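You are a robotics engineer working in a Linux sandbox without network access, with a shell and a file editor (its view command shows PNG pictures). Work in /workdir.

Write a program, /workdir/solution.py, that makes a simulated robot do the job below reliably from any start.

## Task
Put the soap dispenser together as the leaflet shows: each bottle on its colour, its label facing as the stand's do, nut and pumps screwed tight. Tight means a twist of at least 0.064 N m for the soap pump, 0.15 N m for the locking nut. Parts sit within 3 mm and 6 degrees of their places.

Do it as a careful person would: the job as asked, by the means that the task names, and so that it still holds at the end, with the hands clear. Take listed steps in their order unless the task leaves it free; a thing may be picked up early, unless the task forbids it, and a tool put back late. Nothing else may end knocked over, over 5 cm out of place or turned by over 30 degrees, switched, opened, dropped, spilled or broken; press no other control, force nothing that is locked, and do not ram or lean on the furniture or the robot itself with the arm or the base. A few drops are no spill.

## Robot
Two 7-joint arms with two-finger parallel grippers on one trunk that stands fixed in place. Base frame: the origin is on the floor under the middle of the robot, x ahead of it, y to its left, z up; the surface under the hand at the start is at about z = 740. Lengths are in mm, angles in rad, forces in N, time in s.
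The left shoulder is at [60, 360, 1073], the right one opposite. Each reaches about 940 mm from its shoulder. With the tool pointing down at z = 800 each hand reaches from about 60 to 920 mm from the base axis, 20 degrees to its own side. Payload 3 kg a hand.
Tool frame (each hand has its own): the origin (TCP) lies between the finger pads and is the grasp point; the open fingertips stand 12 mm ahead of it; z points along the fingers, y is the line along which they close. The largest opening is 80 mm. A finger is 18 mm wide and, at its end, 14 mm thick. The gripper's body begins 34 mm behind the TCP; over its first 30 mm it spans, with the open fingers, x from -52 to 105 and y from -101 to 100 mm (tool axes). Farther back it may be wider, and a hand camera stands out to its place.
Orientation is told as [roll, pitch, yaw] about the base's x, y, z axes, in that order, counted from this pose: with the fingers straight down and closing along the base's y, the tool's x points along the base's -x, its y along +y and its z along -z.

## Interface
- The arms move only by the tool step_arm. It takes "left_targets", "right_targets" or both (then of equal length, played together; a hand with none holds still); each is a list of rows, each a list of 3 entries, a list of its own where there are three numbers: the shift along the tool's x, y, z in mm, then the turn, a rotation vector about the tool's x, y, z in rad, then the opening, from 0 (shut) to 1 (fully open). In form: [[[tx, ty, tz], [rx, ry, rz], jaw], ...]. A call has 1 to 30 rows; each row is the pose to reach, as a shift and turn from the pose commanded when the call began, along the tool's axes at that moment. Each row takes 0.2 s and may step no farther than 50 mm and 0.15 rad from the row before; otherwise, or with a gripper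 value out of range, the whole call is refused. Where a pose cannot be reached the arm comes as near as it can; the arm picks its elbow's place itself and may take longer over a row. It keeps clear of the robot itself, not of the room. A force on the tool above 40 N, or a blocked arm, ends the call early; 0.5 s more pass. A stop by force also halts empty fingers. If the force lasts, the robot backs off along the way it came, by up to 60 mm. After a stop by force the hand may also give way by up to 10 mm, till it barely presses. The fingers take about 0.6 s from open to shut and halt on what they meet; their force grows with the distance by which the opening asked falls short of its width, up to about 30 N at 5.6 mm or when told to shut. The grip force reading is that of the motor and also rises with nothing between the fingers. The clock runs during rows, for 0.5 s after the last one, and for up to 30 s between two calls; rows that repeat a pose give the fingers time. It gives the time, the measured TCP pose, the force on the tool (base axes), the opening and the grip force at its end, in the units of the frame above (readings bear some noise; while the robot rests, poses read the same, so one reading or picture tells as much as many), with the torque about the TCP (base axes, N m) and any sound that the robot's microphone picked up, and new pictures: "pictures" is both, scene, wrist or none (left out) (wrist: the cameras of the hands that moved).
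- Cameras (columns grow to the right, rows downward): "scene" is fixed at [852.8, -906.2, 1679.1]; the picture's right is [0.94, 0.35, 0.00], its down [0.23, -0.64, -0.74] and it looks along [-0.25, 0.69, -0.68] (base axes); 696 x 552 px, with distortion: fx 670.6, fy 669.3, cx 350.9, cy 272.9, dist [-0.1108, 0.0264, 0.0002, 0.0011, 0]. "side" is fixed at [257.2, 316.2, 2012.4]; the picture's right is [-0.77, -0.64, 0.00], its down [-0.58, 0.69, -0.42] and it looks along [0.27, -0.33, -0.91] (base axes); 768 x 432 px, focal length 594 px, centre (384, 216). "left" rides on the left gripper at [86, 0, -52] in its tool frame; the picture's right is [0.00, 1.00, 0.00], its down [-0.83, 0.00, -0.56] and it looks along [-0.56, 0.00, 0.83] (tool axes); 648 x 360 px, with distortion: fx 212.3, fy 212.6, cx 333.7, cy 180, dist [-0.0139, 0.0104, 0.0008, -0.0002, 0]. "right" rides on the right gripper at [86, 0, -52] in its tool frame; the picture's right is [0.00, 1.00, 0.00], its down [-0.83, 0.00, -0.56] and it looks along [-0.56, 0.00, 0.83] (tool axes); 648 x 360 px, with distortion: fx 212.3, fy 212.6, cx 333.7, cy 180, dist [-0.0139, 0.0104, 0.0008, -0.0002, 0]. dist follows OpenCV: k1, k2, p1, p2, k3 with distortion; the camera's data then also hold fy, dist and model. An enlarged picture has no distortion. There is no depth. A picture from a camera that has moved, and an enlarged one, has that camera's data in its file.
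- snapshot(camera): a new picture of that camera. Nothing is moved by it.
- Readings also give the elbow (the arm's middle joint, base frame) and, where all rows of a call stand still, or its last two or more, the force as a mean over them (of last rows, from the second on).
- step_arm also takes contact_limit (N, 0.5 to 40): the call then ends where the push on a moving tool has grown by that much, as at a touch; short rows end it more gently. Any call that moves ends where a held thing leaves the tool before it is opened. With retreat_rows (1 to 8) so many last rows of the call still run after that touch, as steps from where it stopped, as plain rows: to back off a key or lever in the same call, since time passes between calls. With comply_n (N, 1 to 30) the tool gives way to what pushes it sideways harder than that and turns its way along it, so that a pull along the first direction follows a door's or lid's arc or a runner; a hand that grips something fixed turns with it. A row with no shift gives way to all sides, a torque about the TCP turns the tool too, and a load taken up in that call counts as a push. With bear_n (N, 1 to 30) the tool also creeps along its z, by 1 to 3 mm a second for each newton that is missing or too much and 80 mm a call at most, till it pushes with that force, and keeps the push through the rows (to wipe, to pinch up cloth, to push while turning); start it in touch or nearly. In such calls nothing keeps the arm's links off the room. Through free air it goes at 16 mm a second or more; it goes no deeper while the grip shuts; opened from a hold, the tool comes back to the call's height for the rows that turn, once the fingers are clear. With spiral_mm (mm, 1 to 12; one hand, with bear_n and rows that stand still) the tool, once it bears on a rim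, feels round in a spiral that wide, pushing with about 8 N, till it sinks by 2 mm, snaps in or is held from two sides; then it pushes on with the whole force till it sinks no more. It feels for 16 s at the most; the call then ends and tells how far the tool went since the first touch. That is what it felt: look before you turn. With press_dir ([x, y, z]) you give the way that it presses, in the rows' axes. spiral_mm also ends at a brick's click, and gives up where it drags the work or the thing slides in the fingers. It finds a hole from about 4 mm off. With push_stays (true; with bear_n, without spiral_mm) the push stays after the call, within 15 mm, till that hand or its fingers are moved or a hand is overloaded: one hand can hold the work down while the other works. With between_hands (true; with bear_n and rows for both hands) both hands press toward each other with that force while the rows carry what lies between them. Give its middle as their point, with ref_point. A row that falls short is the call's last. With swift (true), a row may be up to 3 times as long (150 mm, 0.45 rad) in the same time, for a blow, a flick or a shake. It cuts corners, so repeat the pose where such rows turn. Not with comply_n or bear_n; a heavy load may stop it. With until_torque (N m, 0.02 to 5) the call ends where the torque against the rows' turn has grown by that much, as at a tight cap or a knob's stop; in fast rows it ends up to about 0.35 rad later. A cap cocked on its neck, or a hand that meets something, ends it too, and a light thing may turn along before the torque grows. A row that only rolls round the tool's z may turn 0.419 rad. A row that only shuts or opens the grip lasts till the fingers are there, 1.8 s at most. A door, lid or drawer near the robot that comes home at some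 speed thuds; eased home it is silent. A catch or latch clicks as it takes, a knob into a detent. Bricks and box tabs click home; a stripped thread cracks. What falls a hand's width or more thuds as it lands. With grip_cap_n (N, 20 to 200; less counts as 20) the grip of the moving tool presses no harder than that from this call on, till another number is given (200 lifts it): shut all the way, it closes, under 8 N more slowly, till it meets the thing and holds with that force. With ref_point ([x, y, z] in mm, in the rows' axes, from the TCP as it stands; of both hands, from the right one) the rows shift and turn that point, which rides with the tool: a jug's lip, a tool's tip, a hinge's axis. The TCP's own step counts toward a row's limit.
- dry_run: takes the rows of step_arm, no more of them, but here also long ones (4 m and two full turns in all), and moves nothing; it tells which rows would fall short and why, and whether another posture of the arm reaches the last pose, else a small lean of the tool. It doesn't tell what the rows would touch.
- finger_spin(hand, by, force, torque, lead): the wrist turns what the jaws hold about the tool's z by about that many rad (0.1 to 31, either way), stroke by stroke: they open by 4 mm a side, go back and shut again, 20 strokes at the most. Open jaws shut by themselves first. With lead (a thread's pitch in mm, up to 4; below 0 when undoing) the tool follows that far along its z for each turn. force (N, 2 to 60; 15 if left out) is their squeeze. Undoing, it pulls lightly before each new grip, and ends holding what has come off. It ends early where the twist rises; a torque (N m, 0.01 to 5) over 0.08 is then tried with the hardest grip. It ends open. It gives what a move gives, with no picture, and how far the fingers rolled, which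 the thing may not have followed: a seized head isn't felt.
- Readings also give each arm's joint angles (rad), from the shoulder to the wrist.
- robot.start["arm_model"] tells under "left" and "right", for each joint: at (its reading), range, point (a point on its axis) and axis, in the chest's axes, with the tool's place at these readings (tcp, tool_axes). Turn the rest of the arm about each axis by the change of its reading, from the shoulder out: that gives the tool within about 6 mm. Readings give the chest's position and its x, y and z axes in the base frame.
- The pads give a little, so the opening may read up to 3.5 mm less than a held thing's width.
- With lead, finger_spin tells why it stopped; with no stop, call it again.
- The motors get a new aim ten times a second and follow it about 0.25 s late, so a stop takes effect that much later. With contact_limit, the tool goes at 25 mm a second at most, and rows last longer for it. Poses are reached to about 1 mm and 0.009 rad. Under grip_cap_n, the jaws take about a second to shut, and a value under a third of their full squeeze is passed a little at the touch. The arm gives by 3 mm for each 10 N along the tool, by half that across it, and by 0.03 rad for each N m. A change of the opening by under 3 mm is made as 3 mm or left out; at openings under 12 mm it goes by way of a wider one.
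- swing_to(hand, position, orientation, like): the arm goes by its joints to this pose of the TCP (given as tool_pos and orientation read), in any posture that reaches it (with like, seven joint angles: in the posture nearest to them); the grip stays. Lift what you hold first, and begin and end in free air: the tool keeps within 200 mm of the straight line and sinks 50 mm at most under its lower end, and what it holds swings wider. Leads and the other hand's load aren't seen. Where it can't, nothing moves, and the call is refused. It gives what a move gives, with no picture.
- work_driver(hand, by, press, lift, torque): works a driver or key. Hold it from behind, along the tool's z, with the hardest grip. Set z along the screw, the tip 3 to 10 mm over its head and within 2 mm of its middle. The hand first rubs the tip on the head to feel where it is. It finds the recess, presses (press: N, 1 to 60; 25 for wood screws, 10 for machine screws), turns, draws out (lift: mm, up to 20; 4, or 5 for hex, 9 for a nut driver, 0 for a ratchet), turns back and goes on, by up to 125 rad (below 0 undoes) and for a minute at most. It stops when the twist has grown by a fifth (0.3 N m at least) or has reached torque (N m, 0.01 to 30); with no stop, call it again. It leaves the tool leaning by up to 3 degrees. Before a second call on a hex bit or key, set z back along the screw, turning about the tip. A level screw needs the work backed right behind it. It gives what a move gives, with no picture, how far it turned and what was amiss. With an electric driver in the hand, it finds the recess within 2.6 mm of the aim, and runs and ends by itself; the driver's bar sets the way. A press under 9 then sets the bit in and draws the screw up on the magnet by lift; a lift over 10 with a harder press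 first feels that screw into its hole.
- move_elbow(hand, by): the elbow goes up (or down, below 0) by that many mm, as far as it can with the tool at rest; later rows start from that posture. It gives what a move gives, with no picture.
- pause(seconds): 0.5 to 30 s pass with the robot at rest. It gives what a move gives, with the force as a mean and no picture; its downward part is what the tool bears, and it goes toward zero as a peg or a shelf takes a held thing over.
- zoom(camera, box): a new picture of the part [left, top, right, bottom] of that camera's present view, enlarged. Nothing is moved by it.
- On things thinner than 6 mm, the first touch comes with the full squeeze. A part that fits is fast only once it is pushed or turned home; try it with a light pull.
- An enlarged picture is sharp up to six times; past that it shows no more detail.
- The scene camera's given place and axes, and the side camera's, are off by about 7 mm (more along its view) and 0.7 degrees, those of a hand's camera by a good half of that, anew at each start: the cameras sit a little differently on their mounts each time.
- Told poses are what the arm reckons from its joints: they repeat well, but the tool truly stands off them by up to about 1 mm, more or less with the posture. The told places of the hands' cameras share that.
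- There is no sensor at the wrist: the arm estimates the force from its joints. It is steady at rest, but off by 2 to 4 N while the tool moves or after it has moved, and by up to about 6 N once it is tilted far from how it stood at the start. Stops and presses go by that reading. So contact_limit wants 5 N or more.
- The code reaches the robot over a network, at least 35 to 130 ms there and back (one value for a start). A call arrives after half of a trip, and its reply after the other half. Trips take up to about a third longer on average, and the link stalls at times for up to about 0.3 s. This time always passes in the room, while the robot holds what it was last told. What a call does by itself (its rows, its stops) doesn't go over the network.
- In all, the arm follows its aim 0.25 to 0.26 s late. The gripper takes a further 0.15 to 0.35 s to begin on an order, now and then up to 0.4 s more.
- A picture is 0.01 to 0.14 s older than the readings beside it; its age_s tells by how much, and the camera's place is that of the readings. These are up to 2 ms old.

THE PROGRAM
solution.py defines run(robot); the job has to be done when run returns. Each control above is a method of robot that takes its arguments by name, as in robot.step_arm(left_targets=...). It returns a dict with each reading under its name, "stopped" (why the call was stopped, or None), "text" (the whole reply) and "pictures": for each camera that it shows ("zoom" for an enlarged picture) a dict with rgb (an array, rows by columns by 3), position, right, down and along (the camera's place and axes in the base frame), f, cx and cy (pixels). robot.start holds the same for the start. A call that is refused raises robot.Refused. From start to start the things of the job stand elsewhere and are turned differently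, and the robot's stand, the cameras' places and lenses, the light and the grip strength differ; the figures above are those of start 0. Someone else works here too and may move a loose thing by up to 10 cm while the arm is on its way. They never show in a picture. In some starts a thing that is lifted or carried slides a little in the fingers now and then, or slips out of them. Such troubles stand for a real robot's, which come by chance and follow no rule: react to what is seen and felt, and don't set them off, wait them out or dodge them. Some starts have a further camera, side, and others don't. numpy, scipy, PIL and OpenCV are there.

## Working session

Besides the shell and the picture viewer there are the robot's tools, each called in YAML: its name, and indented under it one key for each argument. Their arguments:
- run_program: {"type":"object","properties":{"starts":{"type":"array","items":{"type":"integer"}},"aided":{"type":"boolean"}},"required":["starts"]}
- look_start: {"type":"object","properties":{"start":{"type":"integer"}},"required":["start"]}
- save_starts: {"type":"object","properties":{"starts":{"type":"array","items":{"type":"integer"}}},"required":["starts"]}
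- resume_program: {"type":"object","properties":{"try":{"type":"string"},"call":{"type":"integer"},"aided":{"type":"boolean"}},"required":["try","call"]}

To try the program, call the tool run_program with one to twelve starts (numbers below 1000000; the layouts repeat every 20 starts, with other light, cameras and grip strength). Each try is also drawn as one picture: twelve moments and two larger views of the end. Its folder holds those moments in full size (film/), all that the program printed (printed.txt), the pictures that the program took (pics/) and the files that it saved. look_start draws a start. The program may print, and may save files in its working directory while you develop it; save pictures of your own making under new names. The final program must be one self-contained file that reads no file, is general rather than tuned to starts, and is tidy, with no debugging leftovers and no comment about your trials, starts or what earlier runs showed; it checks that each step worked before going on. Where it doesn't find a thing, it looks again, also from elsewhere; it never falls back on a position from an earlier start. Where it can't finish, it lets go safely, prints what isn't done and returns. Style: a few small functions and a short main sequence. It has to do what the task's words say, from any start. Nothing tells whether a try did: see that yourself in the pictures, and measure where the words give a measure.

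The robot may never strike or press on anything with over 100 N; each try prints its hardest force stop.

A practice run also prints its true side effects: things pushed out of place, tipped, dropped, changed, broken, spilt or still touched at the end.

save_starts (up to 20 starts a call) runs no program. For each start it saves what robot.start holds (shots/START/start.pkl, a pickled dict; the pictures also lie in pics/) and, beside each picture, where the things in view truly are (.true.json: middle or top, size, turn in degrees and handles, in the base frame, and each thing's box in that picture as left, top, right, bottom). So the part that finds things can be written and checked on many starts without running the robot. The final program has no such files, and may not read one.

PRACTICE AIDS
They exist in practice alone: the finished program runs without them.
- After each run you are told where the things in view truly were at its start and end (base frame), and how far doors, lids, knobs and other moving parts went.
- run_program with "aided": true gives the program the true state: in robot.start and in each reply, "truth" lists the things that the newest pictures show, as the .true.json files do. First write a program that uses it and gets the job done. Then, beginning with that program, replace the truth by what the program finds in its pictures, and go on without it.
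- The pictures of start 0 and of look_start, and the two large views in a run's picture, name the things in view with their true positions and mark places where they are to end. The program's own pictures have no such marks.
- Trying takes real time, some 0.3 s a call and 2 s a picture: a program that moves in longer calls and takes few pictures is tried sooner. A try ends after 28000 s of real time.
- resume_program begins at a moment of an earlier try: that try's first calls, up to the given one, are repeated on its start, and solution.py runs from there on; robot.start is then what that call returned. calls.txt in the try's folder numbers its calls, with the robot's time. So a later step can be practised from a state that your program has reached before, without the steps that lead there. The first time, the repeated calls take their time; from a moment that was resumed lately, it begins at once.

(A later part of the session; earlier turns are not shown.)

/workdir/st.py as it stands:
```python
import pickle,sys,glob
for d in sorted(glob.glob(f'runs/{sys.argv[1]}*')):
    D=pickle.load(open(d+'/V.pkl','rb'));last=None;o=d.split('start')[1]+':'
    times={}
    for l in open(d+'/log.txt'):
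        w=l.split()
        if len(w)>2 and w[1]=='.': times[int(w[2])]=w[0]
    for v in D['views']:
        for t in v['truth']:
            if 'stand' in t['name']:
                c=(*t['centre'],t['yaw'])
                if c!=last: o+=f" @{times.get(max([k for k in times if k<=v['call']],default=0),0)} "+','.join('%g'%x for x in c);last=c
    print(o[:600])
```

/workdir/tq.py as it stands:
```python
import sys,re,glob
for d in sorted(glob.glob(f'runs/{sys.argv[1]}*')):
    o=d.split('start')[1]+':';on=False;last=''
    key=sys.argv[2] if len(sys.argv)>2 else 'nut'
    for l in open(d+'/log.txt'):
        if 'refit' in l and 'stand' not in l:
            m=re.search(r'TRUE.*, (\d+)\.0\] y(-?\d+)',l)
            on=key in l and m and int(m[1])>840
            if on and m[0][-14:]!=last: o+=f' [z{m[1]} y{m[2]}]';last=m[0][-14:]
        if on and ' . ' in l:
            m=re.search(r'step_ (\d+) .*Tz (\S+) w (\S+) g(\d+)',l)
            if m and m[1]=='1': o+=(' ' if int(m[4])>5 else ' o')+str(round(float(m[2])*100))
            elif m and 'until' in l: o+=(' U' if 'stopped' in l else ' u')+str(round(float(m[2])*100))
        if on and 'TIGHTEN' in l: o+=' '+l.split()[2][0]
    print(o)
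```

```bash
cd /workdir && cat src/h_work.py
```

```text
# ---------------------------------------------------------------- taking and putting

def close_in(bench, arm, part, tool_at, q):
    """Bring the open hand round a part, looking at it on the way; tool_at gives the tool's pose for where the part is.

    Gives the views, or nothing if they show that there is no room for the hand.
    """
    bench.hover(arm, NEAR @ tool_at(), q)
    views = [arm.look(part.hull)]
    bench.refit(part, views)
    arm.move(NEAR @ tool_at(), 10)
    views.append(arm.look(part.hull))
    bench.refit(part, views)
    tool = tool_at()
    if hand_risk(tool[None], arm.opening, bench.bodies(part))[0] > BLOCKED + 50:
        return bench.rise(arm, 0)
    arm.lower(tool, 5)
    if arm.short_of(tool):
        raise Mishap(f"the hand met something on its way to the {part.name}")
    return views


def take(bench, part, arm, grip):
    """Shut the hand on the part that it stands round, and lift it."""
    held = inverse(grip.holding(inverse(part.T) @ arm.T))
    arm.set_jaws(0)
    if arm.width < 0.8 or abs(arm.width - grip.width) > (4.5 if grip.firm else 12):
        raise Mishap(f"the fingers didn't get hold of the {part.name}")
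    arm.load = held, part.shape.solids
    bench.rise(arm, 95 if part.shape is PUMP and part.T[2, 2] > 0.7 else 45, part)


def check_load(bench, part, arm):
    """See how the part sits in the fingers now; tells whether it can still be there."""
    shape, tool, held, others = part.shape, arm.T, arm.load[0], bench.bodies(part)
    part.T = tool @ held
    view = arm.look(part.hull)
    if not view.has_in_sight(shape, part.T, others):
        return True

    def slid(step):
        return pose(step[..., :3], step[..., 3:]) @ held

    (small, small_share), (wide, wide_share) = (
        align(shape, [view], lambda step, view: (tool @ slid(step), view.T), slack, spreads, others) for slack, spreads in (
            ((0.7, 0.5, 0.7, 0.003, 0.003, 0.003), (1, 0.7, 0.5, 0.4, 0.4)),
            ((1.5, 0.5, 1.5, 0.01, 0.08, 0.01), (4, 3, 2, 2, 1.4, 1, 0.7, 0.5, 0.4, 0.4))))
    now, clear = slid(wide if wide_share > small_share + 0.04 else small), max(small_share, wide_share) > 0.8 * shape.crisp
    if clear and length(carry(tool @ now, shape.hull) - part.hull).max() > 1.5:
        part.T, arm.load = tool @ now, (now, shape.solids)
    return clear


def put(bench, part, arm, goal, q, fitting):
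    """Set the held part down at the goal, let go and look at it. A goal on the stand goes with the stand."""
    on_stand = inverse(bench.stand.T) @ goal

    def tool_at_goal():
        if not check_load(bench, part, arm) and fitting or arm.width < 0.8:
            raise Mishap(f"the {part.name} has slipped")
        if fitting:
            bench.check_stand(arm)
        return bench.stand.T @ on_stand @ inverse(arm.load[0])

    above = pose(105 * Z) if fitting and part.shape is PUMP else NEAR
    bench.hover(arm, above @ goal @ inverse(arm.load[0]), q, part)
    arm.move(above @ tool_at_goal(), 12)
    tool = tool_at_goal()
    arm.lower(pose((-2.5 if fitting else -7) * Z) @ tool, 3.5)
    if fitting and arm.T[2, 3] > tool[2, 3] + 3.2:
        tool = tool_at_goal()
        arm.step([(0 * Z, 0 * Z, 0)] * 3, bear_n=8, spiral_mm=4, press_dir=(-arm.T[2, :3]).tolist())
        if arm.T[2, 3] > tool[2, 3] + 3.2:
            bench.stand.lost = True
            raise Mishap(f"the {part.name} doesn't go in")
    part.T, arm.load = arm.T @ arm.load[0], None
    arm.set_jaws(arm.width + 9)
    withdraw(bench, part, arm)
    if fitting:
        bench.check_stand(arm)


def withdraw(bench, part, arm):
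    """Take the open hand away from a part, looking at it on the way."""
    arm.move(arm.aim @ pose(-30 * Z), 10)
    arm.move(pose(20 * Z) @ arm.aim)
    views = [arm.look(part.hull)]
    bench.rise(arm, 0)
    views.append(arm.look(part.hull))
    bench.refit(part, views)
    T, sure = orient(part.shape, part.T, views, bench.bodies(part))
    if sure > 0.6 and part.shape is not NUT:
        part.T = T


def recover(bench, part, arm, origin, q):
    """After a mishap, put back what the hand still holds and leave it empty in free air."""
    arm.set_jaws(arm.opening)
    if arm.load and arm.width > 0.8:
        try:
            bench.rise(arm, max(0, CLEAR - 20 - carry(arm.T @ arm.load[0], part.shape.hull)[:, 2].min()), part)
            return put(bench, part, arm, origin, q, False)
        except Mishap:
            if arm.load:
                arm.feel(pose(-200 * Z) @ arm.T, 7)
    if arm.load:
        part.T, arm.load = arm.T @ arm.load[0], None
    arm.set_jaws(max(arm.opening, arm.width + 9 * (arm.opening == 0)))
    bench.rise(arm, np.clip(CLEAR - arm.T[2, 3], 0, 45))


def shift(bench, part, goals, fitting):
    """Move a part to the handiest of the goals; tells whether there was a way to try."""
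    move = plan_move(part, goals, bench.bodies(part), bench.arms, fitting)
    if move:
        arm, grip, origin = move.arm, move.grip, part.T
        arm.set_jaws(grip.opening, grip_cap_n=200)
        try:
            if close_in(bench, arm, part, lambda: part.T @ grip.taking, move.postures[0]):
                origin = part.T
                take(bench, part, arm, grip)
                put(bench, part, arm, move.goal, move.postures[1], fitting)
        except Mishap:
            part.failures.append(origin @ grip.taking)
            recover(bench, part, arm, origin, move.postures[0])
            part.lost = True
            raise
    return bool(move)


def set_out(bench, part):
    """Move a part to an open place or, if the hand can't get at it, one of the loose parts near it."""
    for thing in sorted(bench.loose, key=lambda thing: length(thing.middle - part.middle)):
        for tilt in np.radians({PUMP: [90], BAR: [0], NUT: [0, 105, 180]}.get(thing.shape, [0, 90])):
            if length(thing.middle - part.middle) < 220 and shift(
                    bench, thing, resting_places(thing, bench.board, bench.bodies(thing), tilt), False):
                return
    bench.search(part)


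def sits_at(part, goals, play=0.0):
    """Whether a part is at one of the goals, or at most by the play below it. A thread leaves no doubt sideways."""
    ends, leeway = (np.array([part.shape.middle]), (8, 8, 3.5)) if part.shape in THREADS else (part.shape.hull, 3.5)
    off = carry(part.T, ends) - carry(goals, ends)
    off[..., 2] -= off[..., 2].clip(-play, 0)
    return not part.lost and part.T[2, 2] > 0.99 and length(off / leeway).mean(1).min() < 1


def bring(bench, part, goals, play=0.0):
    """Make one move that brings a part nearer to one of the goals; tells whether it is there."""
    if not sits_at(part, bench.seat(part) @ goals, play) and not shift(bench, part, bench.seat(part) @ goals, True):
        set_out(bench, part)
    return sits_at(part, bench.seat(part) @ goals, play)


# ---------------------------------------------------------------- screwing

@dataclass
class Thread:
    turns: int
    stroke: float       # how far the hand goes back for a new grip
    height: float       # of the tool on the part
    width: float
    squeeze: float      # N
    tight: float        # N m, with a margin over what is asked


THREADS = {NUT: Thread(6, 1.5 * np.pi, 13.3, 24, 200, 0.35), PUMP: Thread(2, np.pi, 89.5, 30, 20, 0.12)}
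TRAVEL = 6      # how far a nut or a pump goes down its thread
OVERTURN = 0.33     # how far past its whole turns a pump ends up
WRIST = 2.4     # how far the wrist is turned from the middle of its range


def aim_nozzle(arm, angle):
    """Ease a pump off its thread, spin it clockwise and set it back: it ends up pointing the way it is set on."""
    rest = arm.aim[2, 3]
    arm.play(arm.rolling(-0.1, -3) + arm.rolling(-0.4, -3))
    if arm.T[2, 3] > rest + 1.5:
        arm.play(arm.rolling(0, -4))
        arm.play(arm.rolling(wrapped(arm.wound + angle + 0.4) - arm.wound))
    arm.play(arm.rolling(0, arm.aim[2, 3] - rest))


def check_hold(arm, thread):
    if abs(arm.width - thread.width) > 3:
        raise Mishap("the fingers have lost their hold")


def run_down(arm, thread, lowest):
    """Turn the held part in quick strokes till just short of the thread's end, or till it resists twice running."""
    whole, stops = 2 * np.pi * thread.turns, 0
    left = whole - 0.15
    while left > 0.05 and stops < 2:
        if WRIST - arm.wound < min(left, 0.8):
            arm.regrip(thread.stroke)
        check_hold(arm, thread)
        before, stroke = arm.wound, min(left, WRIST + 0.2 - arm.wound)
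        advance = np.clip(arm.aim[2, 3] - lowest, 0, TRAVEL * stroke / whole)
        stops = stops + 1 if arm.step(arm.rolling(stroke, advance), until_torque=0.25) else 0
        left -= arm.wound - before if stops else stroke


def tighten_nut(arm, thread, lowest):
    """Take the nut as deep as the bar allows and twist it home; tells whether it bore the torque twice."""
    arm.set_jaws(thread.width + 10)
    arm.play(arm.rolling(min(0, -arm.wound), arm.aim[2, 3] - lowest))
    return 2 in accumulate(arm.spin(np.pi, thread.tight) for _ in range(5))


def tighten_pump(arm, thread):
    """Twist the pump by small steps till the torque rises, and let go; tells whether the torque let go of was enough."""
    readings = [arm.twist]
    while arm.twist - min(readings[-8:]) < thread.tight + 0.07 and len(readings) < 24:
        if arm.wound > WRIST + (0.3 if len(readings) > 1 else -0.7):
            arm.regrip(np.pi)
        check_hold(arm, thread)
        arm.play(arm.rolling(0.06))
        readings.append(arm.twist)
    arm.set_jaws(thread.width + 14)
    return readings[-1] - arm.twist > thread.tight


def screw_home(arm, part, thread, lowest):
    for attempt in range(4):
        if attempt % 2 == 0:
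            run_down(arm, thread, lowest)
        if tighten_nut(arm, thread, lowest) if part.shape is NUT else tighten_pump(arm, thread):
            return
        arm.set_jaws(0)
    raise Mishap(f"the {part.name} doesn't get tight")


def plan_screwing(bench, part, thread):
    """The best arm to screw a part, its tool's pose in the part's frame, and its posture."""
    holds = pose(thread.height * Z) @ attitudes((0, 40, 140, 180, 220, 320), 180)
    tools, options = part.upright @ holds, []
    for arm in bench.arms:
        cost, q = reaching(arm, tools, hand_risk(tools, thread.width + 14, bench.bodies(part)), bench.bodies())
        cost += 0.3 * arm.chain.wound(q) + length(arm.T[:3, 3] - part.middle) / 300
        options.append((cost.min(), arm, holds[cost.argmin()], q[cost.argmin()]))
    return min(options, key=lambda option: option[0])[1:]


def screw(bench, part):
    """Screw down a nut or a pump that rests on its thread; tells whether it is tight and at its seat."""
    thread, seat = THREADS[part.shape], bench.seat(part)
    arm, hold, q = plan_screwing(bench, part, thread)
    arm.set_jaws(thread.width + 14, grip_cap_n=thread.squeeze)
    try:
        if not (views := close_in(bench, arm, part, lambda: part.upright @ hold, q)):
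            return False
        arm.set_jaws(0)
        if part.shape is PUMP and part.T[2, 3] > seat[2, 3] + TRAVEL / 2:
            bench.turn_right(part, views)
            aim_nozzle(arm, turn_of(inverse(seat) @ part.upright)[2] - OVERTURN)
        screw_home(arm, part, thread, seat[2, 3] + thread.height)
    except Mishap:
        recover(bench, part, arm, part.T, q)
        raise
    part.T = pose((seat[2, 3] - part.T[2, 3]) * Z) @ part.T
    withdraw(bench, part, arm)
    return sits_at(part, seat @ attitudes(ROUND))


# ---------------------------------------------------------------- the job

def make_way(bench, part):
    """Set a part out now if those that are fitted before it would bar the way to it; tells whether it is free."""
    earlier = bench.loose[:bench.loose.index(part)]
    bare = bench.bodies(part, *earlier)
    later = access(part, bare + [(bench.seat(other), other.shape.solids) for other in earlier], bench.arms)
    if later < 12 or later < min(access(part, bare, bench.arms) + 5, BLOCKED):
        return True
    set_out(bench, part)
    return False


def install(bench, part):
    """Take the next step in fitting a part; tells whether it is done."""
    if part.shape in THREADS:
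        return bring(bench, part, pose(TRAVEL * Z) @ attitudes(ROUND), TRAVEL) and screw(bench, part)
    if part.shape is BAR:
        return bring(bench, part, attitudes((0, 180)))
    return (bring(bench, part, attitudes(0))
            and (bench.turn_right(part, bench.look_from_front(part)) > 0.3 or bench.search(part) > 0.3)
            and sits_at(part, bench.seat(part)[None]))


def persist(bench, step, part, tries=14):
    """Repeat a step till it tells that it is done, looking for whatever gets lost on the way."""
    trouble = "it takes too many moves"
    for _ in range(tries):
        try:
            for thing in bench.things:
                if thing.lost:
                    bench.search(thing)
            if step(bench, part):
                return
        except Mishap as mishap:
            trouble = mishap
    raise Mishap(f"at the {part.name}: {trouble}")


def run(robot):
    bench = Bench(robot)
    try:
        bench.take_stock()
        for part in bench.loose[1:]:
            persist(bench, make_way, part)
        while bench.loose:
            persist(bench, install, bench.loose[0])
            bench.join(bench.loose[0])
        print("The dispenser is assembled.")
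    except Mishap as mishap:
        print(f"Stopped {mishap}. Not fitted: {', '.join(part.name for part in bench.loose)}.")
    for arm in bench.arms:
        with suppress(Mishap):
            bench.park(arm)
```

```bash
cd /workdir && cat src/f_robot.py src/g_bench.py
```

```text
# ---------------------------------------------------------------- an arm

DOWN = spun(Y, np.pi)


class Mishap(Exception):
    """A step didn't go as it should."""


class Arm:
    def __init__(self, robot, readings, name):
        self.robot, self.readings, self.name, self.side = robot, readings, name, 1 if name == "left" else -1
        chest = pose(readings["chest position"], turn_of(np.transpose(readings["chest axes"])))
        self.chain, self.lens = Chain(readings["arm_model"][name], chest), readings["pictures"][name]
        self.camera = inverse(self.T) @ told_pose(self.lens)
        self.mount = pose()     # how the camera truly stands off its told place
        self.aim, self.opening = self.T, 80     # as last asked for
        self.load = None        # what it holds: the pose in the tool's frame, and the prisms
        self.park = pose((330, 560 * self.side, 1080), -0.5 * self.side * Z) @ DOWN

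    def read(self, name):
        return np.array(self.readings[f"{self.name}_{name}"], float)

    @property
    def T(self):
        return pose(self.read("tool_pos"), Rotation.from_euler("xyz", self.read("orientation")).as_rotvec()) @ DOWN

    @property
    def joints(self):
        return self.read("joint angles")

    @property
    def width(self):
        return float(self.read("grip_width"))

    @property
    def twist(self):
        return self.read("torque")[2]

    @property
    def wound(self):
        return self.chain.wound(self.joints)

    def bodies(self):
        return [(self.T, HAND + fingers(self.width))]

    def balls(self, T):
        return hand_balls(T, self.width, self.load)

    def call(self, control, **arguments):
        try:
            reply = getattr(self.robot, control)(**arguments)
        except self.robot.Refused as refusal:
            raise Mishap(f"the {self.name} arm refused: {refusal}") from refusal
        self.readings.update(reply)
        return reply

    def step(self, rows, **options):
        """Play rows of shift, turn and opening; tells why they stopped early, if they did."""
        rows = [[np.float64(shift).tolist(), np.float64(turn).tolist(), min(float(opening) / 80, 1)] for shift, turn, opening in rows]
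        stopped = self.call("step_arm", **{f"{self.name}_targets": rows}, **options)["stopped"]
        self.aim = self.aim @ pose(*rows[-1][:2])
        if stopped or "bear_n" in options or self.short_of(self.aim) and length(self.read("contact_force")) < 5:
            self.aim = self.T
        return stopped

    def short_of(self, T):
        return length(self.T[:3, 3] - T[:3, 3]) > 3 or length(turn_of(inverse(self.T) @ T)) > 0.05

    def play(self, rows):
        if stopped := self.step(rows):
            raise Mishap(stopped)

    def gliding(self, T, stride):
        """Rows that lead straight to T by that many mm each."""
        way = inverse(self.aim) @ T
        shift, turn = way[:3, 3], turn_of(way)
        count = min(int(max(length(shift) / stride, length(turn) / 0.12)) + 1, 30)
        return [(shift * i / count, turn * i / count, self.opening) for i in range(1, count + 1)]

    def rolling(self, angle, advance=0):
        """Rows that roll the tool clockwise about its axis and advance along it."""
        return [(share * advance * Z, share * angle * Z, self.opening) for share in np.linspace(0, 1, int(abs(angle) / 0.41) + 2)[1:]]

    def move(self, T, stride=30):
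        self.play(self.gliding(T, stride))

    def feel(self, T, stride):
        """Go straight toward T as far as the first touch; tells whether there was one."""
        return self.step(self.gliding(T, stride), contact_limit=7)

    def lower(self, T, stride):
        """Feel down to T from straight above it."""
        self.move(pose((self.aim - T)[2, 3] * Z) @ T, 10)
        self.feel(T, stride)

    def swing(self, T, q):
        """Go by the joints; a wide swing is made in halves."""
        middle = (self.joints + q) / 2
        halfway = self.chain.forward(middle[None])[0][0]
        if length((halfway - (self.T + T) / 2)[:3, 3]) > 120:
            self.swing(halfway, middle)
        orientation = Rotation.from_matrix((T @ DOWN)[:3, :3]).as_euler("xyz")
        reply = self.call("swing_to", hand=self.name, position=T[:3, 3].tolist(), orientation=orientation.tolist(), like=q.tolist())
        self.aim = self.T if reply["stopped"] or self.short_of(T) else T
        if reply["stopped"]:
            raise Mishap(reply["stopped"])

    def set_jaws(self, opening, **options):
        self.opening = opening
        self.step([(0 * Z, 0 * Z, opening)], **options)

    def regrip(self, back):
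        """Let go, roll back by that angle and take hold again."""
        wide, rows = self.width + 10, self.rolling(-back)
        self.play([(0 * Z, 0 * Z, wide), *((shift, turn, wide) for shift, turn, _ in rows), rows[-1]])

    def spin(self, by, torque):
        """Turn what the jaws hold, stroke by stroke, and let go; tells whether the twist rose to that torque."""
        stopped = self.call("finger_spin", hand=self.name, by=by, force=60, torque=torque)["stopped"]
        self.aim, self.opening = self.T, self.width
        return "torque asked" in (stopped or "")

    def picture(self, low, high, wide=False):
        size = self.lens["rgb"].shape[1::-1]
        box = np.r_[np.clip(low, 0, np.subtract(size, 30)), np.clip(high, 30, size)].astype(int).tolist()
        return View(self.call("zoom", camera=self.name, box=box)["pictures"]["zoom"], self, wide)

    def overview(self, tiled=False):
        """A wide view of what lies under the hand and, if asked, closer views of its quarters."""
        corner, quarter = np.array([self.lens["cx"] - 216, 0]), np.array([216, 120])
        tiles = corner + quarter * grid((0, 1), (0, 1))[:4 * tiled]
        return [self.picture(corner, corner + 2 * quarter, True), *(self.picture(tile, tile + quarter) for tile in tiles)]

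    def look_at_pads(self):
        view = self.look(carry(self.T, PADS.hull))
        view.hand = []
        return view

    def look(self, points, margin=12):
        """A view that just takes in the points."""
        local = carry(inverse(self.T @ self.camera @ self.mount), points)
        pixels = self.lens["f"] * local[:, :2] / local[:, 2:].clip(10) + (self.lens["cx"], self.lens["cy"])
        border = max(margin * self.lens["f"] / np.median(local[:, 2]), 20)
        return self.picture(pixels.min(0) - border, pixels.max(0) + border)


# ---------------------------------------------------------------- the bench

BOARD = TABLE + 10.6
STATIONS = ((-280, 60, 410, 0), (-200, 260, 410, 0), (20, 480, 410, -1.57), (40, 170, 410, -2.97), (-10, 110, 300, -1.57))
NEAR = pose(45 * Z)


@dataclass(eq=False)
class Part:
    name: str
    shape: Shape
    heights: tuple          # over the board, at which its middle is looked for
    T: np.ndarray = None    # as last seen
    place: tuple = None     # where it belongs, in the stand's frame
    lost: bool = True
    failures: list = field(default_factory=list)    # the tool's poses in grips that failed

    @property
    def body(self):
        return self.T, self.shape.solids

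    @property
    def middle(self):
        return point(self.T, self.shape.middle)

    @property
    def hull(self):
        return carry(self.T, self.shape.hull)

    @property
    def upright(self):
        """Its pose with any lean taken out."""
        return pose(self.middle, np.arctan2(self.T[1, 0], self.T[0, 0]) * Z) @ pose(np.negative(self.shape.middle))


class Bench:
    """What is known of the things on the table, and how the arms get about between them."""

    def __init__(self, robot):
        readings = dict(robot.start)
        self.arms = [Arm(robot, readings, name) for name in ("left", "right")]
        self.board = pose((680, 0, BOARD))      # the middle of the work area, till the board is found
        self.stand, self.leaflet = Part("stand", STAND, (11,)), Part("leaflet", LEAFLET, (2,))
        self.bottles = [Part(f"{colour} bottle", shape, (10, 21, 39, 50)) for colour, shape in BOTTLES.items()]
        self.bar = Part("locking bar", BAR, (15, 4), place=(0, 0, 98.9))
        self.nut = Part("locking nut", NUT, (-2, 7, 16), place=(0, -118, 114))
        self.pumps = [Part("pump", PUMP, range(7, 100, 9)) for _ in PLACES]
        self.things = [self.stand, self.leaflet, self.bar, *self.bottles, self.nut, *self.pumps]
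        self.loose = [*self.bottles, self.bar, self.nut, *self.pumps]     # in the order in which they are fitted

    def bodies(self, *but):
        return [(self.board, GROUND), (self.board, RACK.solids),
                *(thing.body for thing in self.things if not thing.lost and thing not in but)]

    def seat(self, part):
        return self.stand.T @ pose(part.place)

    def join(self, part):
        """Count a fitted part as a piece of the stand from now on."""
        spin = turn_of(inverse(self.stand.T) @ part.upright) * (part.shape is PUMP)
        self.stand.shape = self.stand.shape.joined(part.shape, pose(part.place, spin * Z))
        self.things.remove(part)
        self.loose.remove(part)

    def travel(self, arm, T, q, *but):
        """Swing the arm to a pose in free air, with the other arm out of the way."""
        other = self.arms[arm is self.arms[0]]
        if T is not arm.park:
            self.park(other)
        if arm.T[2, 3] < CLEAR - 20:
            self.rise(arm, 0, *but)
        for via in detour(arm, q, self.bodies(*but) + other.bodies()):
            arm.swing(arm.chain.forward(via[None])[0][0], via)
        arm.swing(T, q)

    def park(self, arm):
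        if length(arm.T[:3, 3] - arm.park[:3, 3]) > 20:
            self.travel(arm, arm.park, arm.chain.solve(arm.park[None])[0][0])

    def hover(self, arm, T, q, *but):
        self.travel(arm, *way_up(arm, T, q, self.bodies(*but)), *but)

    def rise(self, arm, height, *but):
        if height:
            arm.move(pose(height * Z) @ arm.aim, 15)
        arm.move(way_up(arm, arm.aim, arm.joints, self.bodies(*but))[0])

    def visit(self, arm, eyes, yaws):
        """Bring the camera, with the tool pointing down, to the first of these places that it can; tells if it did."""
        tools = pose(eyes, np.multiply.outer(yaws, Z)) @ DOWN @ pose(-arm.camera[:3, 3])
        cost, q = reaching(arm, tools, hand_risk(tools, arm.width, self.bodies()), self.bodies())
        for i in np.flatnonzero(cost < 6)[:1]:
            self.travel(arm, tools[i], q[i])
            return True
        return False

    def stations(self):
        """Bring the cameras to places all round the table; yields the arm, and whether it is high up."""
        for arm in self.arms:
            for x, y, z, yaw in STATIONS:
                if self.visit(arm, carry(self.board, grid((x, x - 50, x - 100), y * arm.side, z)), yaw * arm.side):
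                    yield arm, z > 400

    def look_round(self, centre):
        arm, views = self.arms[int(centre[1] < 0)], []
        for yaw in arm.side * np.array([0.8, -0.45, -1.7, -2.95, -4.2]):
            eyes = centre * (1, 1, 0) + carry(spun(Z, yaw), grid((-200, -140, -80, -30), 0, BOARD + 370))
            if self.visit(arm, eyes, yaw):
                views += [*arm.overview(), arm.look(centre[None], 130)]
        return views

    def look_from_front(self, part):
        arm = min(self.arms, key=lambda arm: length(arm.T[:3, 3] - part.middle))
        return [arm.look(part.hull)] if self.visit(arm, part.middle + grid(-200, 0, (210, 260)), 0) else []

    def find_board(self):
        for arm, _ in self.stations():
            evidence = Evidence(arm.overview(), [])
            T = guesses(WORKPLACE, evidence, grid(np.arange(400, 950, 4), np.arange(-400, 400, 4), BOARD + 11), 2)[0]
            if evidence.of(WORKPLACE, T) > 0.2:
                return T
        raise Mishap("the stand isn't to be seen")

    def survey(self):
        """Find the stand and set the cameras true by it; gives views of the whole table."""
        self.board, views, pads = self.find_board(), [], []
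        for arm, high in self.stations():
            views += arm.overview(tiled=high)
            pads.append(arm.look_at_pads())
        wide = [view for view in views if view.wide]
        T, share = calibrate(self.board, wide, self.arms, 4, 12)
        if share < 0.4:
            raise Mishap("the stand isn't seen clearly")
        for arm in self.arms:
            zero_on_pads(arm, [view for view in pads if view.arm is arm])
        self.board, _ = calibrate(T, wide, self.arms, 0.01, 2)
        self.stand.T, self.stand.lost = self.board, False
        return views

    def spot(self, thing, views, reach=np.inf):
        """Look for a thing in the views, within reach of where it was; tells whether it is there."""
        step, others = {LEAFLET: 12, BAR: 4, NUT: 7}.get(thing.shape, 9), self.bodies(thing)
        heights = thing.heights if thing.T is None or thing.shape.flat else range(-2, 145, 9)
        spots = carry(self.board, grid(np.arange(120 if thing is self.leaflet else -430, 300, step), np.arange(-600, 600, step), heights))
        if thing.T is not None:
            spots = spots[length((spots - thing.middle)[:, :2]) < reach]
            spots = spots[abs(distance(spots, others) - 30) < 29]
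        T, score = find(thing.shape, views, spots, others, thing.T) if len(spots) else (None, -1)
        if score > 0.08:
            thing.T, thing.lost = self.grounded(thing, T), False
        return not thing.lost

    def spot_at_seat(self, thing, views):
        """Tells whether a thing is at its seat, where others hide much of it."""
        if thing.place:
            T, share = fit(thing.shape, self.seat(thing) @ pose(3 * Z), views, self.bodies(thing))
            if share > thing.shape.crisp + 0.1:
                thing.T, thing.lost = T, False
        return not thing.lost

    def grounded(self, thing, T):
        """A pose raised out of the ground; the stand's is set right on it."""
        gap = distance(carry(T, thing.shape.hull), [(self.board, GROUND)]).min()
        return pose(-gap * Z) @ T if gap < 0 or thing is self.stand else T

    def turn_right(self, thing, views):
        """Settle which way round a thing stands; tells how sure that is."""
        thing.T, sure = orient(thing.shape, thing.T, views, self.bodies(thing))
        return sure

    def take_stock(self):
        """Find everything and give each part its place; of the pumps, those that are easier to get at come first."""
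        views = self.survey()
        for thing in self.things[1:]:
            self.spot(thing, views)
        for thing in [thing for thing in self.loose if not thing.lost and self.turn_right(thing, views) < 0.3]:
            self.search(thing)
        evidence, paint = Evidence(views, []), grid((0, 6, 11), (-8, 0, 8), 11)
        places = max(permutations(PLACES), key=lambda places: sum(
            evidence.at(colour, carry(self.stand.T, paint + y * Y)).sum() for colour, y in zip(HUES, places)))
        self.loose[-3:] = sorted(self.pumps, key=lambda pump: BLOCKED if pump.lost else access(pump, self.bodies(pump), self.arms))
        for bottle, y, pump, neck in zip(self.bottles, places, self.loose[-3:], PLACES):
            bottle.place, pump.place = (0, y, 10.4), (0, neck, 41.4)

    def search(self, thing):
        """Look for a thing round where it was last seen, then all over the table; tells how sure its way round is."""
        thing.lost = True
        views = [] if thing.T is None else self.look_round(thing.middle.clip(None, (np.inf, np.inf, BOARD + 60)))
        if not (views and (self.spot(thing, views, 200) or self.spot_at_seat(thing, views))):
            views = [view for arm, high in self.stations() for view in arm.overview(tiled=high)]
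            if not self.spot(thing, views):
                raise Mishap(f"the {thing.name} isn't to be seen")
        return self.turn_right(thing, views)

    def refit(self, part, views):
        """Correct a part's pose by the close views that have it in sight; it is lost if the last doesn't show it there."""
        shape, others = part.shape, self.bodies(part)
        views = [view for view in views if view.has_in_sight(shape, part.T, others)]
        if views:
            T, share = fit(shape, part.T, views, others, (3, 3, 1.5, 0.06, 0.06, 0.08))
            if part.T[2, 2] > 0.99:
                plumb, plumb_share = fit(shape, part.upright, views, others, (3, 3, 0.2, 1e-4, 1e-4, 0.08))
                T = plumb if plumb_share > share - 0.08 or part is self.stand else T
            part.lost = shown(shape, T, views[-1:], others) < shape.crisp
            if part.lost:
                raise Mishap(f"the {part.name} isn't where it was")
            part.T = self.grounded(part, T)

    def check_stand(self, arm):
        self.refit(self.stand, [arm.look(self.stand.hull)])
```

```bash
cd /workdir && python3 tq.py 027; python3 tq.py 027 pump | cut -c1-220; python3 st.py 027 | cut -c1-200
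```

```text
32: [z879 y-103] o8 o-7 4 u14 u-7 u3 u-10 u-6 u-9 u-5 u18 o1 T o10 o1 [z873 y-123] o1
33: [z879 y-115] o-7 o-5 4 u-9 u-9 u6 u-4 u6 u-5 u4 u4 -3 o-4 T o-1 o-8 [z873 y-129] o-6
34: [z879 y153] o3 o4 1 u4 u8 u13 U12 u4 U2 u15 U14 u23 u5 U18 u-4 U-12 -14 o3 o3 T o8 o15 [z873 y138] o17
35: [z879 y13] o-11 o-5 11 u5 u15 U11 u8 u3 U-5 U18 o16 o15 o16 o4 o3 [z876 y-146] o-17 -15 U3 u6 U1 u-3 U9 U8 o7 o12 T o5 o-9 [z873 y-4] o14
36: [z879 y-6] o-5 o-1 -26 U-3 u-9 u-5 u-9 U-1 u-9 u-8 u-18 u1 u2 o-4 T o-2 o-10 [z873 y-16] o-15
37: [z879 y-66] o-4 o16 17 u16 u0 u4 u2 u3 u-1 u2 u2 8 o0 o0 T o6 o4 [z873 y-79] o-17
38: [z879 y-66] o13 o12 4 u21 u7 u7 u16 u3 u-7 u-7 U10 u13 o4 T o6 o-1 [z873 y-81] o2
39: [z879 y101] o-19 o-2 -3 u-16 U-7 u-13 u-22 u-6 u-16 u-2 u4 u-9 u14 o-12 o-11 F 12 o8 o-4 T o-10 o-6 [z873 y86] o-9
42: [z879 y147] o-4 o28 3 U19 u9 u8 U12 u14 u14 u17 u7 u9 u11 o8 o7 F 9 o11 T o13 o-3 [z873 y121] o22
47: [z879 y172] o-6 o1 6 u-3 u-15 u-9 u-2 u8 u-8 u-2 u-5 u-13 o-6 o-7 T o-16 o-11 [z873 y147] o-12
32: [z856 y140] o-4 o22 18 0 23 u4 u8 u8 u0 u-2 0 6 9 43 o0 T o-8 o-5 [z850 y-86] o-5 [z856 y149] o11 o2 2 7 u5 u-12 u4 u3 -9 -3 15 o-1 T o2 o7 [z850 y153] o7 [z856 y-84] o-7 o8 14 -4 5 -4 u15 u1 u5 u2 -2 7 9 20 o10 F 10
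33: [z856 y24] o-6 o-12 -11 -7 -13 u-4 u9 u6 u-8 u4 -1 6 1 5 10 33 o-3 T o-2 o-6 [z850 y-93] o-6 [z856 y149] o-17 o-9 -1 -18 -10 u0 u12 u-9 u-1 5 10 11 6 11 39 o-4 T o-6 o-8 [z850 y-94] o-8 [z856 y-110] o15 o-2 -1 -14 -6
34: [z856 y68] o-28 o-6 19 -34 3 u-4 u-12 u10 u0 u1 7 14 1 -4 9 13 42 o-6 T o-11 o-8 [z850 y-95] o14 [z856 y-88] o21 o13 18 7 15 24 u5 U4 u16 u15 u1 21 o1 T o-4 o-6 [z850 y-84] o-2 [z856 y149] o-29 o16 18 -22 19 u3 u16 U
35: [z856 y8] o4 o-2 6 2 9 u-9 u15 u7 u12 u10 24 17 16 18 29 33 o17 T o17 o8 [z850 y-81] o6 [z856 y168] o-7 o-1 8 2 9 u14 u14 u8 u5 19 24 o16 F 16 14 29 39 o4 T o14 o13 [z850 y-97] o12 [z856 y-119] o21 o11 3 -5 5 u25 u20
36: [z856 y79] o-30 o-3 -17 -6 5 u-1 u-18 u-1 u-2 u-5 -12 0 -8 6 -3 6 37 o-4 T o-3 o-14 [z850 y-94] o-12 [z856 y43] o-25 o-6 10 -13 -19 U-2 u4 U-11 u-16 u2 12 37 o-6 T o-30 o14 [z850 y-93] o-5 [z856 y-118] o-2 o2 3 11 u1
37: [z856 y16] o-1 o9 -6 -6 -5 u-18 u2 u-4 U0 u0 4 9 10 27 o-12 T o-8 o-15 [z850 y-92] o4 [z856 y-145] o-3 o20 0 19 u13 u7 u13 u14 15 14 5 10 11 17 13 14 26 o-2 T o-1 o9 [z850 y-160] o9 [z856 y-129] o0 o13 18 -10 13 u12 
38: [z856 y-118] o-20 o14 8 3 1 11 u7 u9 u3 u5 11 16 16 23 36 o8 T o6 o8 [z850 y-84] o5 [z856 y-86] o6 o14 14 0 -2 10 u9 u15 u0 u16 2 27 o19 F 19 26 23 39 o16 T o5 o6 [z850 y-93] o6 [z856 y158] o40 o-6 1 14 -2 u-4 u-5 u1
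39: [z856 y-162] o30 o43 30 30 13 u23 u36 u17 u30 36 34 39 16 77 o35 T o20 o37 [z850 y-94] o30 [z856 y166] o-9 o21 28 30 34 u29 u21 u21 u35 29 21 16 59 o47 F 48 59 59 56 45 56 44 57 36 63 o37 T o29 o8 [z850 y-95] o-4 [z8
42: [z856 y79] o10 o27 33 25 9 U19 u16 u20 u15 u19 17 25 44 o19 T o21 o15 [z850 y-85] o5 [z856 y145] o21 o19 25 13 12 u15 u16 u16 u13 u18 22 28 23 30 48 o9 T o15 o21 [z850 y-93] o13 [z856 y153] o13 o13 18 22 9 u27 u15 u9
47: [z856 y4] o-8 o5 20 -9 7 u2 u-2 u4 u14 11 2 10 11 26 o-4 T o0 o-17 [z850 y-93] o-17 [z856 y155] o-6 o19 15 -15 15 u-4 u11 u10 u3 U4 u0 6 6 19 o7 F 7 40 o2 T o-18 o-17 [z850 y-96] o32 [z856 y-124] o17 o28 19 5 27 u18 
32: @5 705,-40,813,-90
33: @5 655,60,813,-90 @431 654,60,813,-90
34: @4 655,60,813,-90 @497 654,60,813,-90
35: @4 655,10,813,-90 @384 653,9,813,-91
36: @5 755,10,813,-90 @575 755,9,813,-90
37: @4 655,10,813,-90
38: @4 655,60,813,-90 @341 654,59,813,-90
39: @4 705,60,813,-90 @512 705,59,813,-90
42: @5 755,110,813,-90
47: @5 705,110,813,-90 @378 704,110,813,-90 @847 704,110,813,-91
```

```bash
cd /workdir && ./lg.sh 027_start35 296 320 220; echo; ./lg.sh 027_start32 600 660 200 | grep -v " \. " | head -40; grep -il crack runs/027*/log.txt; cat lg.sh; cat debug.py
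```

```text
298 . 237 l step_ 14 [655. -108.1 882.] e [-0.5 -0.3 -0.1] F [-1.1 0.5 0.4] Tz 0.04 w 23.7 g42 j7 1.2
300 . 238 l step_ 12 until_torque [655.7 -108.4 881.1] e [0.2 -0.6 -0.3] F [4.3 -0.6 0.8] Tz 0.03 w 23.7 g43 j7 -3.1
305 . 239 l step_ 14 [655.4 -107.9 881.9] e [-0.1 -0.1 0.5] F [-0.8 -0.2 0.3] Tz -0.15 w 23.7 g43 j7 1.3
308 . 240 l step_ 12 until_torque [655.4 -107.6 881.4] e [-0.1 0.2 0.8] F [1.1 0.9 1.] Tz -0.05 w 23.7 g42 j7 -0.4 stopped in row 6 (left hand): the torque grew by the amount asked
309 . 241 l step_ 8 until_torque [655.3 -107.3 881.1] e [-0.1 0.3 0.2] F [0.3 2. 0.7] Tz 0.18 w 23.7 g43 j7 -1.1 stopped in row 3 (left hand): the torque grew by the amount asked
310 . 242 l step_ 1 [655.3 -107.4 881.] e [0. -0.1 -0.1] F [0. 1.4 0.7] Tz 0.16 w 33.6 g0 j7 -1.1
310 MISHAP the left arm refused: row 1 steps farther than a row can; nothing moved
310 REFUSED step_arm the left arm refused: row 1 steps farther than a row can; nothing moved
311 . 243 l step_ 1 [655.3 -107.3 881.1] e [0. 0. 0.] F [-0.2 1.4 0.7] Tz 0.15 w 33.6 g0 j7 -1.1
312 . 244 l step_ 1 [655.3 -107.4 881.] e [0. -0.1 -0.1] F [-0.1 1.4 0.6] Tz 0.16 w 33.6 g0 j7 -1.1
313 . 245 l step_ 4 [655.2 -107.6 926.] e [-0.1 -0.3 -0.1] F [0.4 0.4 -0.7] Tz 0.06 w 33.6 g0 j7 -1.2
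314 . 246 l step_ 1 [655.2 -107.4 947.] e [-0.1 -0.1 -0.1] F [-0.3 -0.4 0.2] Tz 0.04 w 33.6 g0 j7 -1.2
315 . 247 l step_ 1 [655.3 -107.6 947.5] e [0. -0.3 0.4] F [-0.3 -0.3 0.4] Tz 0.03 w 37.8 g0 j7 -1.2
320 . 248 l swing 0 [654.9 -108.2 946.9] e [-0.3 -0. -0.1] F [1.5 0.9 -0.5] Tz -0.24 w 37.8 g0 j7 1.5
320 refit close_in nut v [109] share 0.64 [653.9 -109.8 878.9] tilt0 yaw-88 d[-1.3 -1.6 -0.1] r[-0. 0. 1.2] TRUE [655.0, -108.0, 876.0] y-146 t0

603 refit withdraw pump v [187, 188] share 0.63 [523.1 -480.6 755.] tilt90 yaw24 d[-1.5 0.2 -0.4] r[0.9 -3.8 -0.3] TRUE [531.0, -506.0, 753.0] y-157 t90
603 orient [523.1 -480.6 755.] tilt90 yaw23 sure 1.00
603 INSTALL pump False
603 plan pump fit 24 cpu 0.3 right w30 tilt15>75 off[0. 0. 0. 0. 0. 0.] cost 7.8 to [705.1 22.5 883.] tilt0 yaw-135
607 refit close_in pump v [189] share 0.66 [523.6 -480.7 755.] tilt90 yaw23 d[0.5 -0.1 0.] r[0.4 -0.5 -0.1] TRUE [531.0, -506.0, 753.0] y-157 t90
610 refit close_in pump v [189, 190] share 0.63 [523.2 -479.5 755.6] tilt90 yaw23 d[-0.4 1.2 0.5] r[2.1 -3.2 -0.1] TRUE [531.0, -506.0, 753.0] y-157 t90
618 MISHAP the right arm refused: it found no way there; nothing moved
618 REFUSED swing_to the right arm refused: it found no way there; nothing moved
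621 inhand pump v 191 share 0.65 0.61 [-0.2 -0.2 1.1 -0. 2.9 -0.] kept [523.3 -479.3 952.2] tilt90 yaw23 TRUE [531.0, -506.0, 950.0] y-157 t90
624 inhand pump v 192 share 0.64 0.65 [-1. -0.2 0.3 0. 1.2 0.] kept [522.8 -478.8 800.] tilt90 yaw23 TRUE [531.0, -505.0, 798.0] y-157 t90
635 refit withdraw pump v [193, 194] share 0.61 [522.9 -480.1 755.4] tilt90 yaw23 d[-0.5 -1.2 -0.3] r[-0.7 1.9 0.1] TRUE [531.0, -506.0, 753.0] y-157 t90
635 orient [522.9 -480.1 755.4] tilt90 yaw23 sure 1.00
635 SEARCH pump
655 spot pump True 0.54 [522.5 -480.6 755.1] tilt91 yaw24 cpu 2.5
655 orient [522.5 -480.6 755.1] tilt91 yaw24 sure 1.00
655 plan pump fit 24 cpu 0.3 right w30 tilt46>45 off[0. 0. 0. 0. 0. 0.] cost 8.1 to [705.1 22.5 883.] tilt0 yaw-135
#!/bin/bash
# lg.sh run_start t0 t1 [width]
awk -v a=$2 -v b=$3 '$1>=a && $1<=b' /workdir/runs/$1/log.txt | tr -s ' ' | sed 's/; the commanded pose is now the measured one//; s/\[ /[/g; s/ \]/]/g; s/locking //; s/ bottle//' | cut -c1-${4:-170}


# ================= development only
import time as _time, traceback as _tb, pickle as _pk, sys as _sys
np.set_printoptions(suppress=True, linewidth=250, precision=1)
_S = dict(t=0, n=0, truth=[], views=[], bench=None)
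_F = open('log.txt', 'w')
def _log(*a): print(f"{_S['t']:.0f}", *a, file=_F, flush=True)
def _d(A, B, mid=(0, 0, 0)): return f"d{point(B, mid) - point(A, mid)} r{np.degrees(turn_of(B @ inverse(A)))}"
def _p(T, mid=(0, 0, 0)): return f"{point(T, mid)} tilt{np.degrees(np.arccos(T[2, 2].clip(-1, 1))):.0f} yaw{np.degrees(np.arctan2(T[1, 0], T[0, 0])):.0f}"
def _tr(part):
    key = part.name.split()[0] if 'bottle' in part.name else part.name.split()[-1]
    c = [t for t in _S['truth'] if key in t['name']]
    if not c or part.T is None: return ''
    t = min(c, key=lambda t: length(part.middle - t['centre']))
    return f"TRUE {t['centre']} y{t['yaw']:.0f} t{t['tilt']:.0f}"
_call = Arm.call
def call(self, control, **k):
    try: r = _call(self, control, **k)
    except Mishap as e: _log('REFUSED', control, str(e)[:300]); raise
    _S['t'] = r.get('time_s', _S['t']); _S['n'] += 1
    if control == 'zoom': _S['truth'] = r.get('truth', [])
    else:
        extra = [l[:200] for l in r['text'].split('\n') if not l.startswith(('left_', 'right_', 'chest', 'time')) and 'joints allow' not in l]
        o = {a: b for a, b in k.items() if a in ('contact_limit', 'until_torque', 'spiral_mm')}
        _log(' .', _S['n'], self.name[0], control[:5], len(k.get(self.name + '_targets', [])), *o, self.T[:3, 3], 'e', self.T[:3, 3] - ((self.aim @ pose(*k[self.name + '_targets'][-1][:2]))[:3, 3] if control == 'step_arm' else k.get('position', self.T[:3, 3])), 'F', self.read('contact_force'), 'Tz', self.read('torque')[2], 'w', self.width, 'g%.0f' % self.read('finger_force'), 'j7 %.1f' % self.joints[6], *extra)
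    return r
Arm.call = call
_vi = View.__init__
def vi(self, picture, arm, wide):
    _vi(self, picture, arm, wide); self.n = len(_S['views'])
    _S['views'].append(dict({k: v for k, v in picture.items() if k != 'rgb'}, hand=arm.name, wide=wide, tool=arm.T, width=arm.width, truth=_S['truth'], call=_S['n'],
                            things=[(t.T, t.lost or t not in _S['bench'].things) for t in _S['all']], stand=(_S['bench'].stand.T, _S['bench'].stand.shape.solids, _S['bench'].stand.shape.edges), load=arm.load and arm.load[0]))
View.__init__ = vi
_mi = Mishap.__init__
def mi(self, *a): _mi(self, *a); _log('MISHAP', *a)
Mishap.__init__ = mi
def _wrap(owner, name, after=None, before=None):
    f = owner[name] if isinstance(owner, dict) else getattr(owner, name)
    def g(*a, **k):
        b = before(*a) if before else None; t = _time.process_time()
        r = f(*a, **k); _S['cpu'] = _time.process_time() - t
        if after: after(r, b, *a)
        return r
    owner.__setitem__(name, g) if isinstance(owner, dict) else setattr(owner, name, g)
_G = globals()
_wrap(Bench, '__init__', lambda r, b, s, robot: _S.update(bench=s, all=s.things[1:]))
_wrap(_G, 'align', lambda r, b, *a: _S.update(share=round(float(r[1]), 2), step=r[0], hist=_S.get('hist', [])[-4:] + [(r[0], round(float(r[1]), 2))]))
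_wrap(_G, 'find', lambda r, b, *a: _S.update(score=round(float(r[1]), 2)))
_wrap(_G, 'calibrate', lambda r, b, T, v, arms, *a: _log('calibrate', _p(r[0]), _d(T, r[0]), round(r[1], 2), [a.mount[:3, 3] for a in arms], len(v)))
_wrap(_G, 'zero_on_pads', lambda r, b, *a: _log('pads', np.round(_S['step'], 2).tolist(), _S['share']))
_wrap(Bench, 'spot', lambda r, b, s, t, *a: _log('spot', t.name, r, _S['score'], t.T is not None and _p(t.T, t.shape.middle), 'cpu %.1f' % _S['cpu']))
_wrap(_G, 'orient', lambda r, b, sh, T, *a: _log('orient', _p(r[0], sh.middle), 'sure %.2f' % r[1]))
_wrap(Bench, 'search', None, lambda s, t: _log('SEARCH', t.name))
_wrap(_G, 'plan_move', lambda m, b, p, g, bo, ar, fit_: _log('plan', p.name, 'fit' if fit_ else 'stage', len(g), 'cpu %.1f' % _S['cpu'], m and f"{m.arm.name} w{m.grip.width:.0f} tilt{np.degrees(np.arccos(-(p.T @ m.grip.taking)[2, 2])):.0f}>{np.degrees(np.arccos(-(m.goal @ m.grip.T)[2, 2].clip(-1,1))):.0f} off{m.grip.off * (1, 1, 1, 57, 57, 57)} cost {m.cost:.1f} to {_p(m.goal, p.shape.middle)}"))
_rf = Bench.refit
def rf(s, p, v):
    T = p.T
    try: _rf(s, p, v)
    finally: _log('refit', _sys._getframe(1).f_code.co_name, p.name, 'v', [x.n for x in v], 'share', _S['share'], _p(p.T, p.shape.middle), _d(T, p.T, p.shape.middle), _tr(p))
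Bench.refit = rf
_wrap(_G, 'check_load', lambda v, b, s, p, a: _log('inhand', p.name, 'v', len(_S['views']) - 1, 'share', _S['hist'][-2][1], _S['share'], _S['hist'][-1][0] * (1, 1, 1, 57, 57, 57), 'kept' if b is a.load else 'UPDATED', _p(p.T, p.shape.middle), _tr(p)), lambda s, p, a: a.load)
_wrap(Bench, 'spot_at_seat', lambda r, b, s, t, *a: _log('atseat', t.name, r, _S['share']))
for _n in ('tighten_nut', 'tighten_pump'): _wrap(_G, _n, lambda r, b, *a: _log('TIGHTEN', r))
_wrap(_G, 'screw', lambda r, b, s, p: _log('screwed', p.name, r, _tr(p)))
_wrap(_G, 'install', lambda r, b, s, p: (_log('INSTALL', p.name, r), _dump()))
def _dump():
    b = _S['bench']; _pk.dump(dict(views=_S['views'], stand=b.board, mounts={a.name: a.mount for a in b.arms}), open('V.pkl', 'wb'))
_run = run
def run(robot):
    try: _run(robot)
    except Exception: _log(_tb.format_exc()); print(_tb.format_exc()[-100:])
    _dump(); print('t', _S['t'], 'calls', _S['n'], 'mishaps', open('log.txt').read().count('MISHAP'))
```

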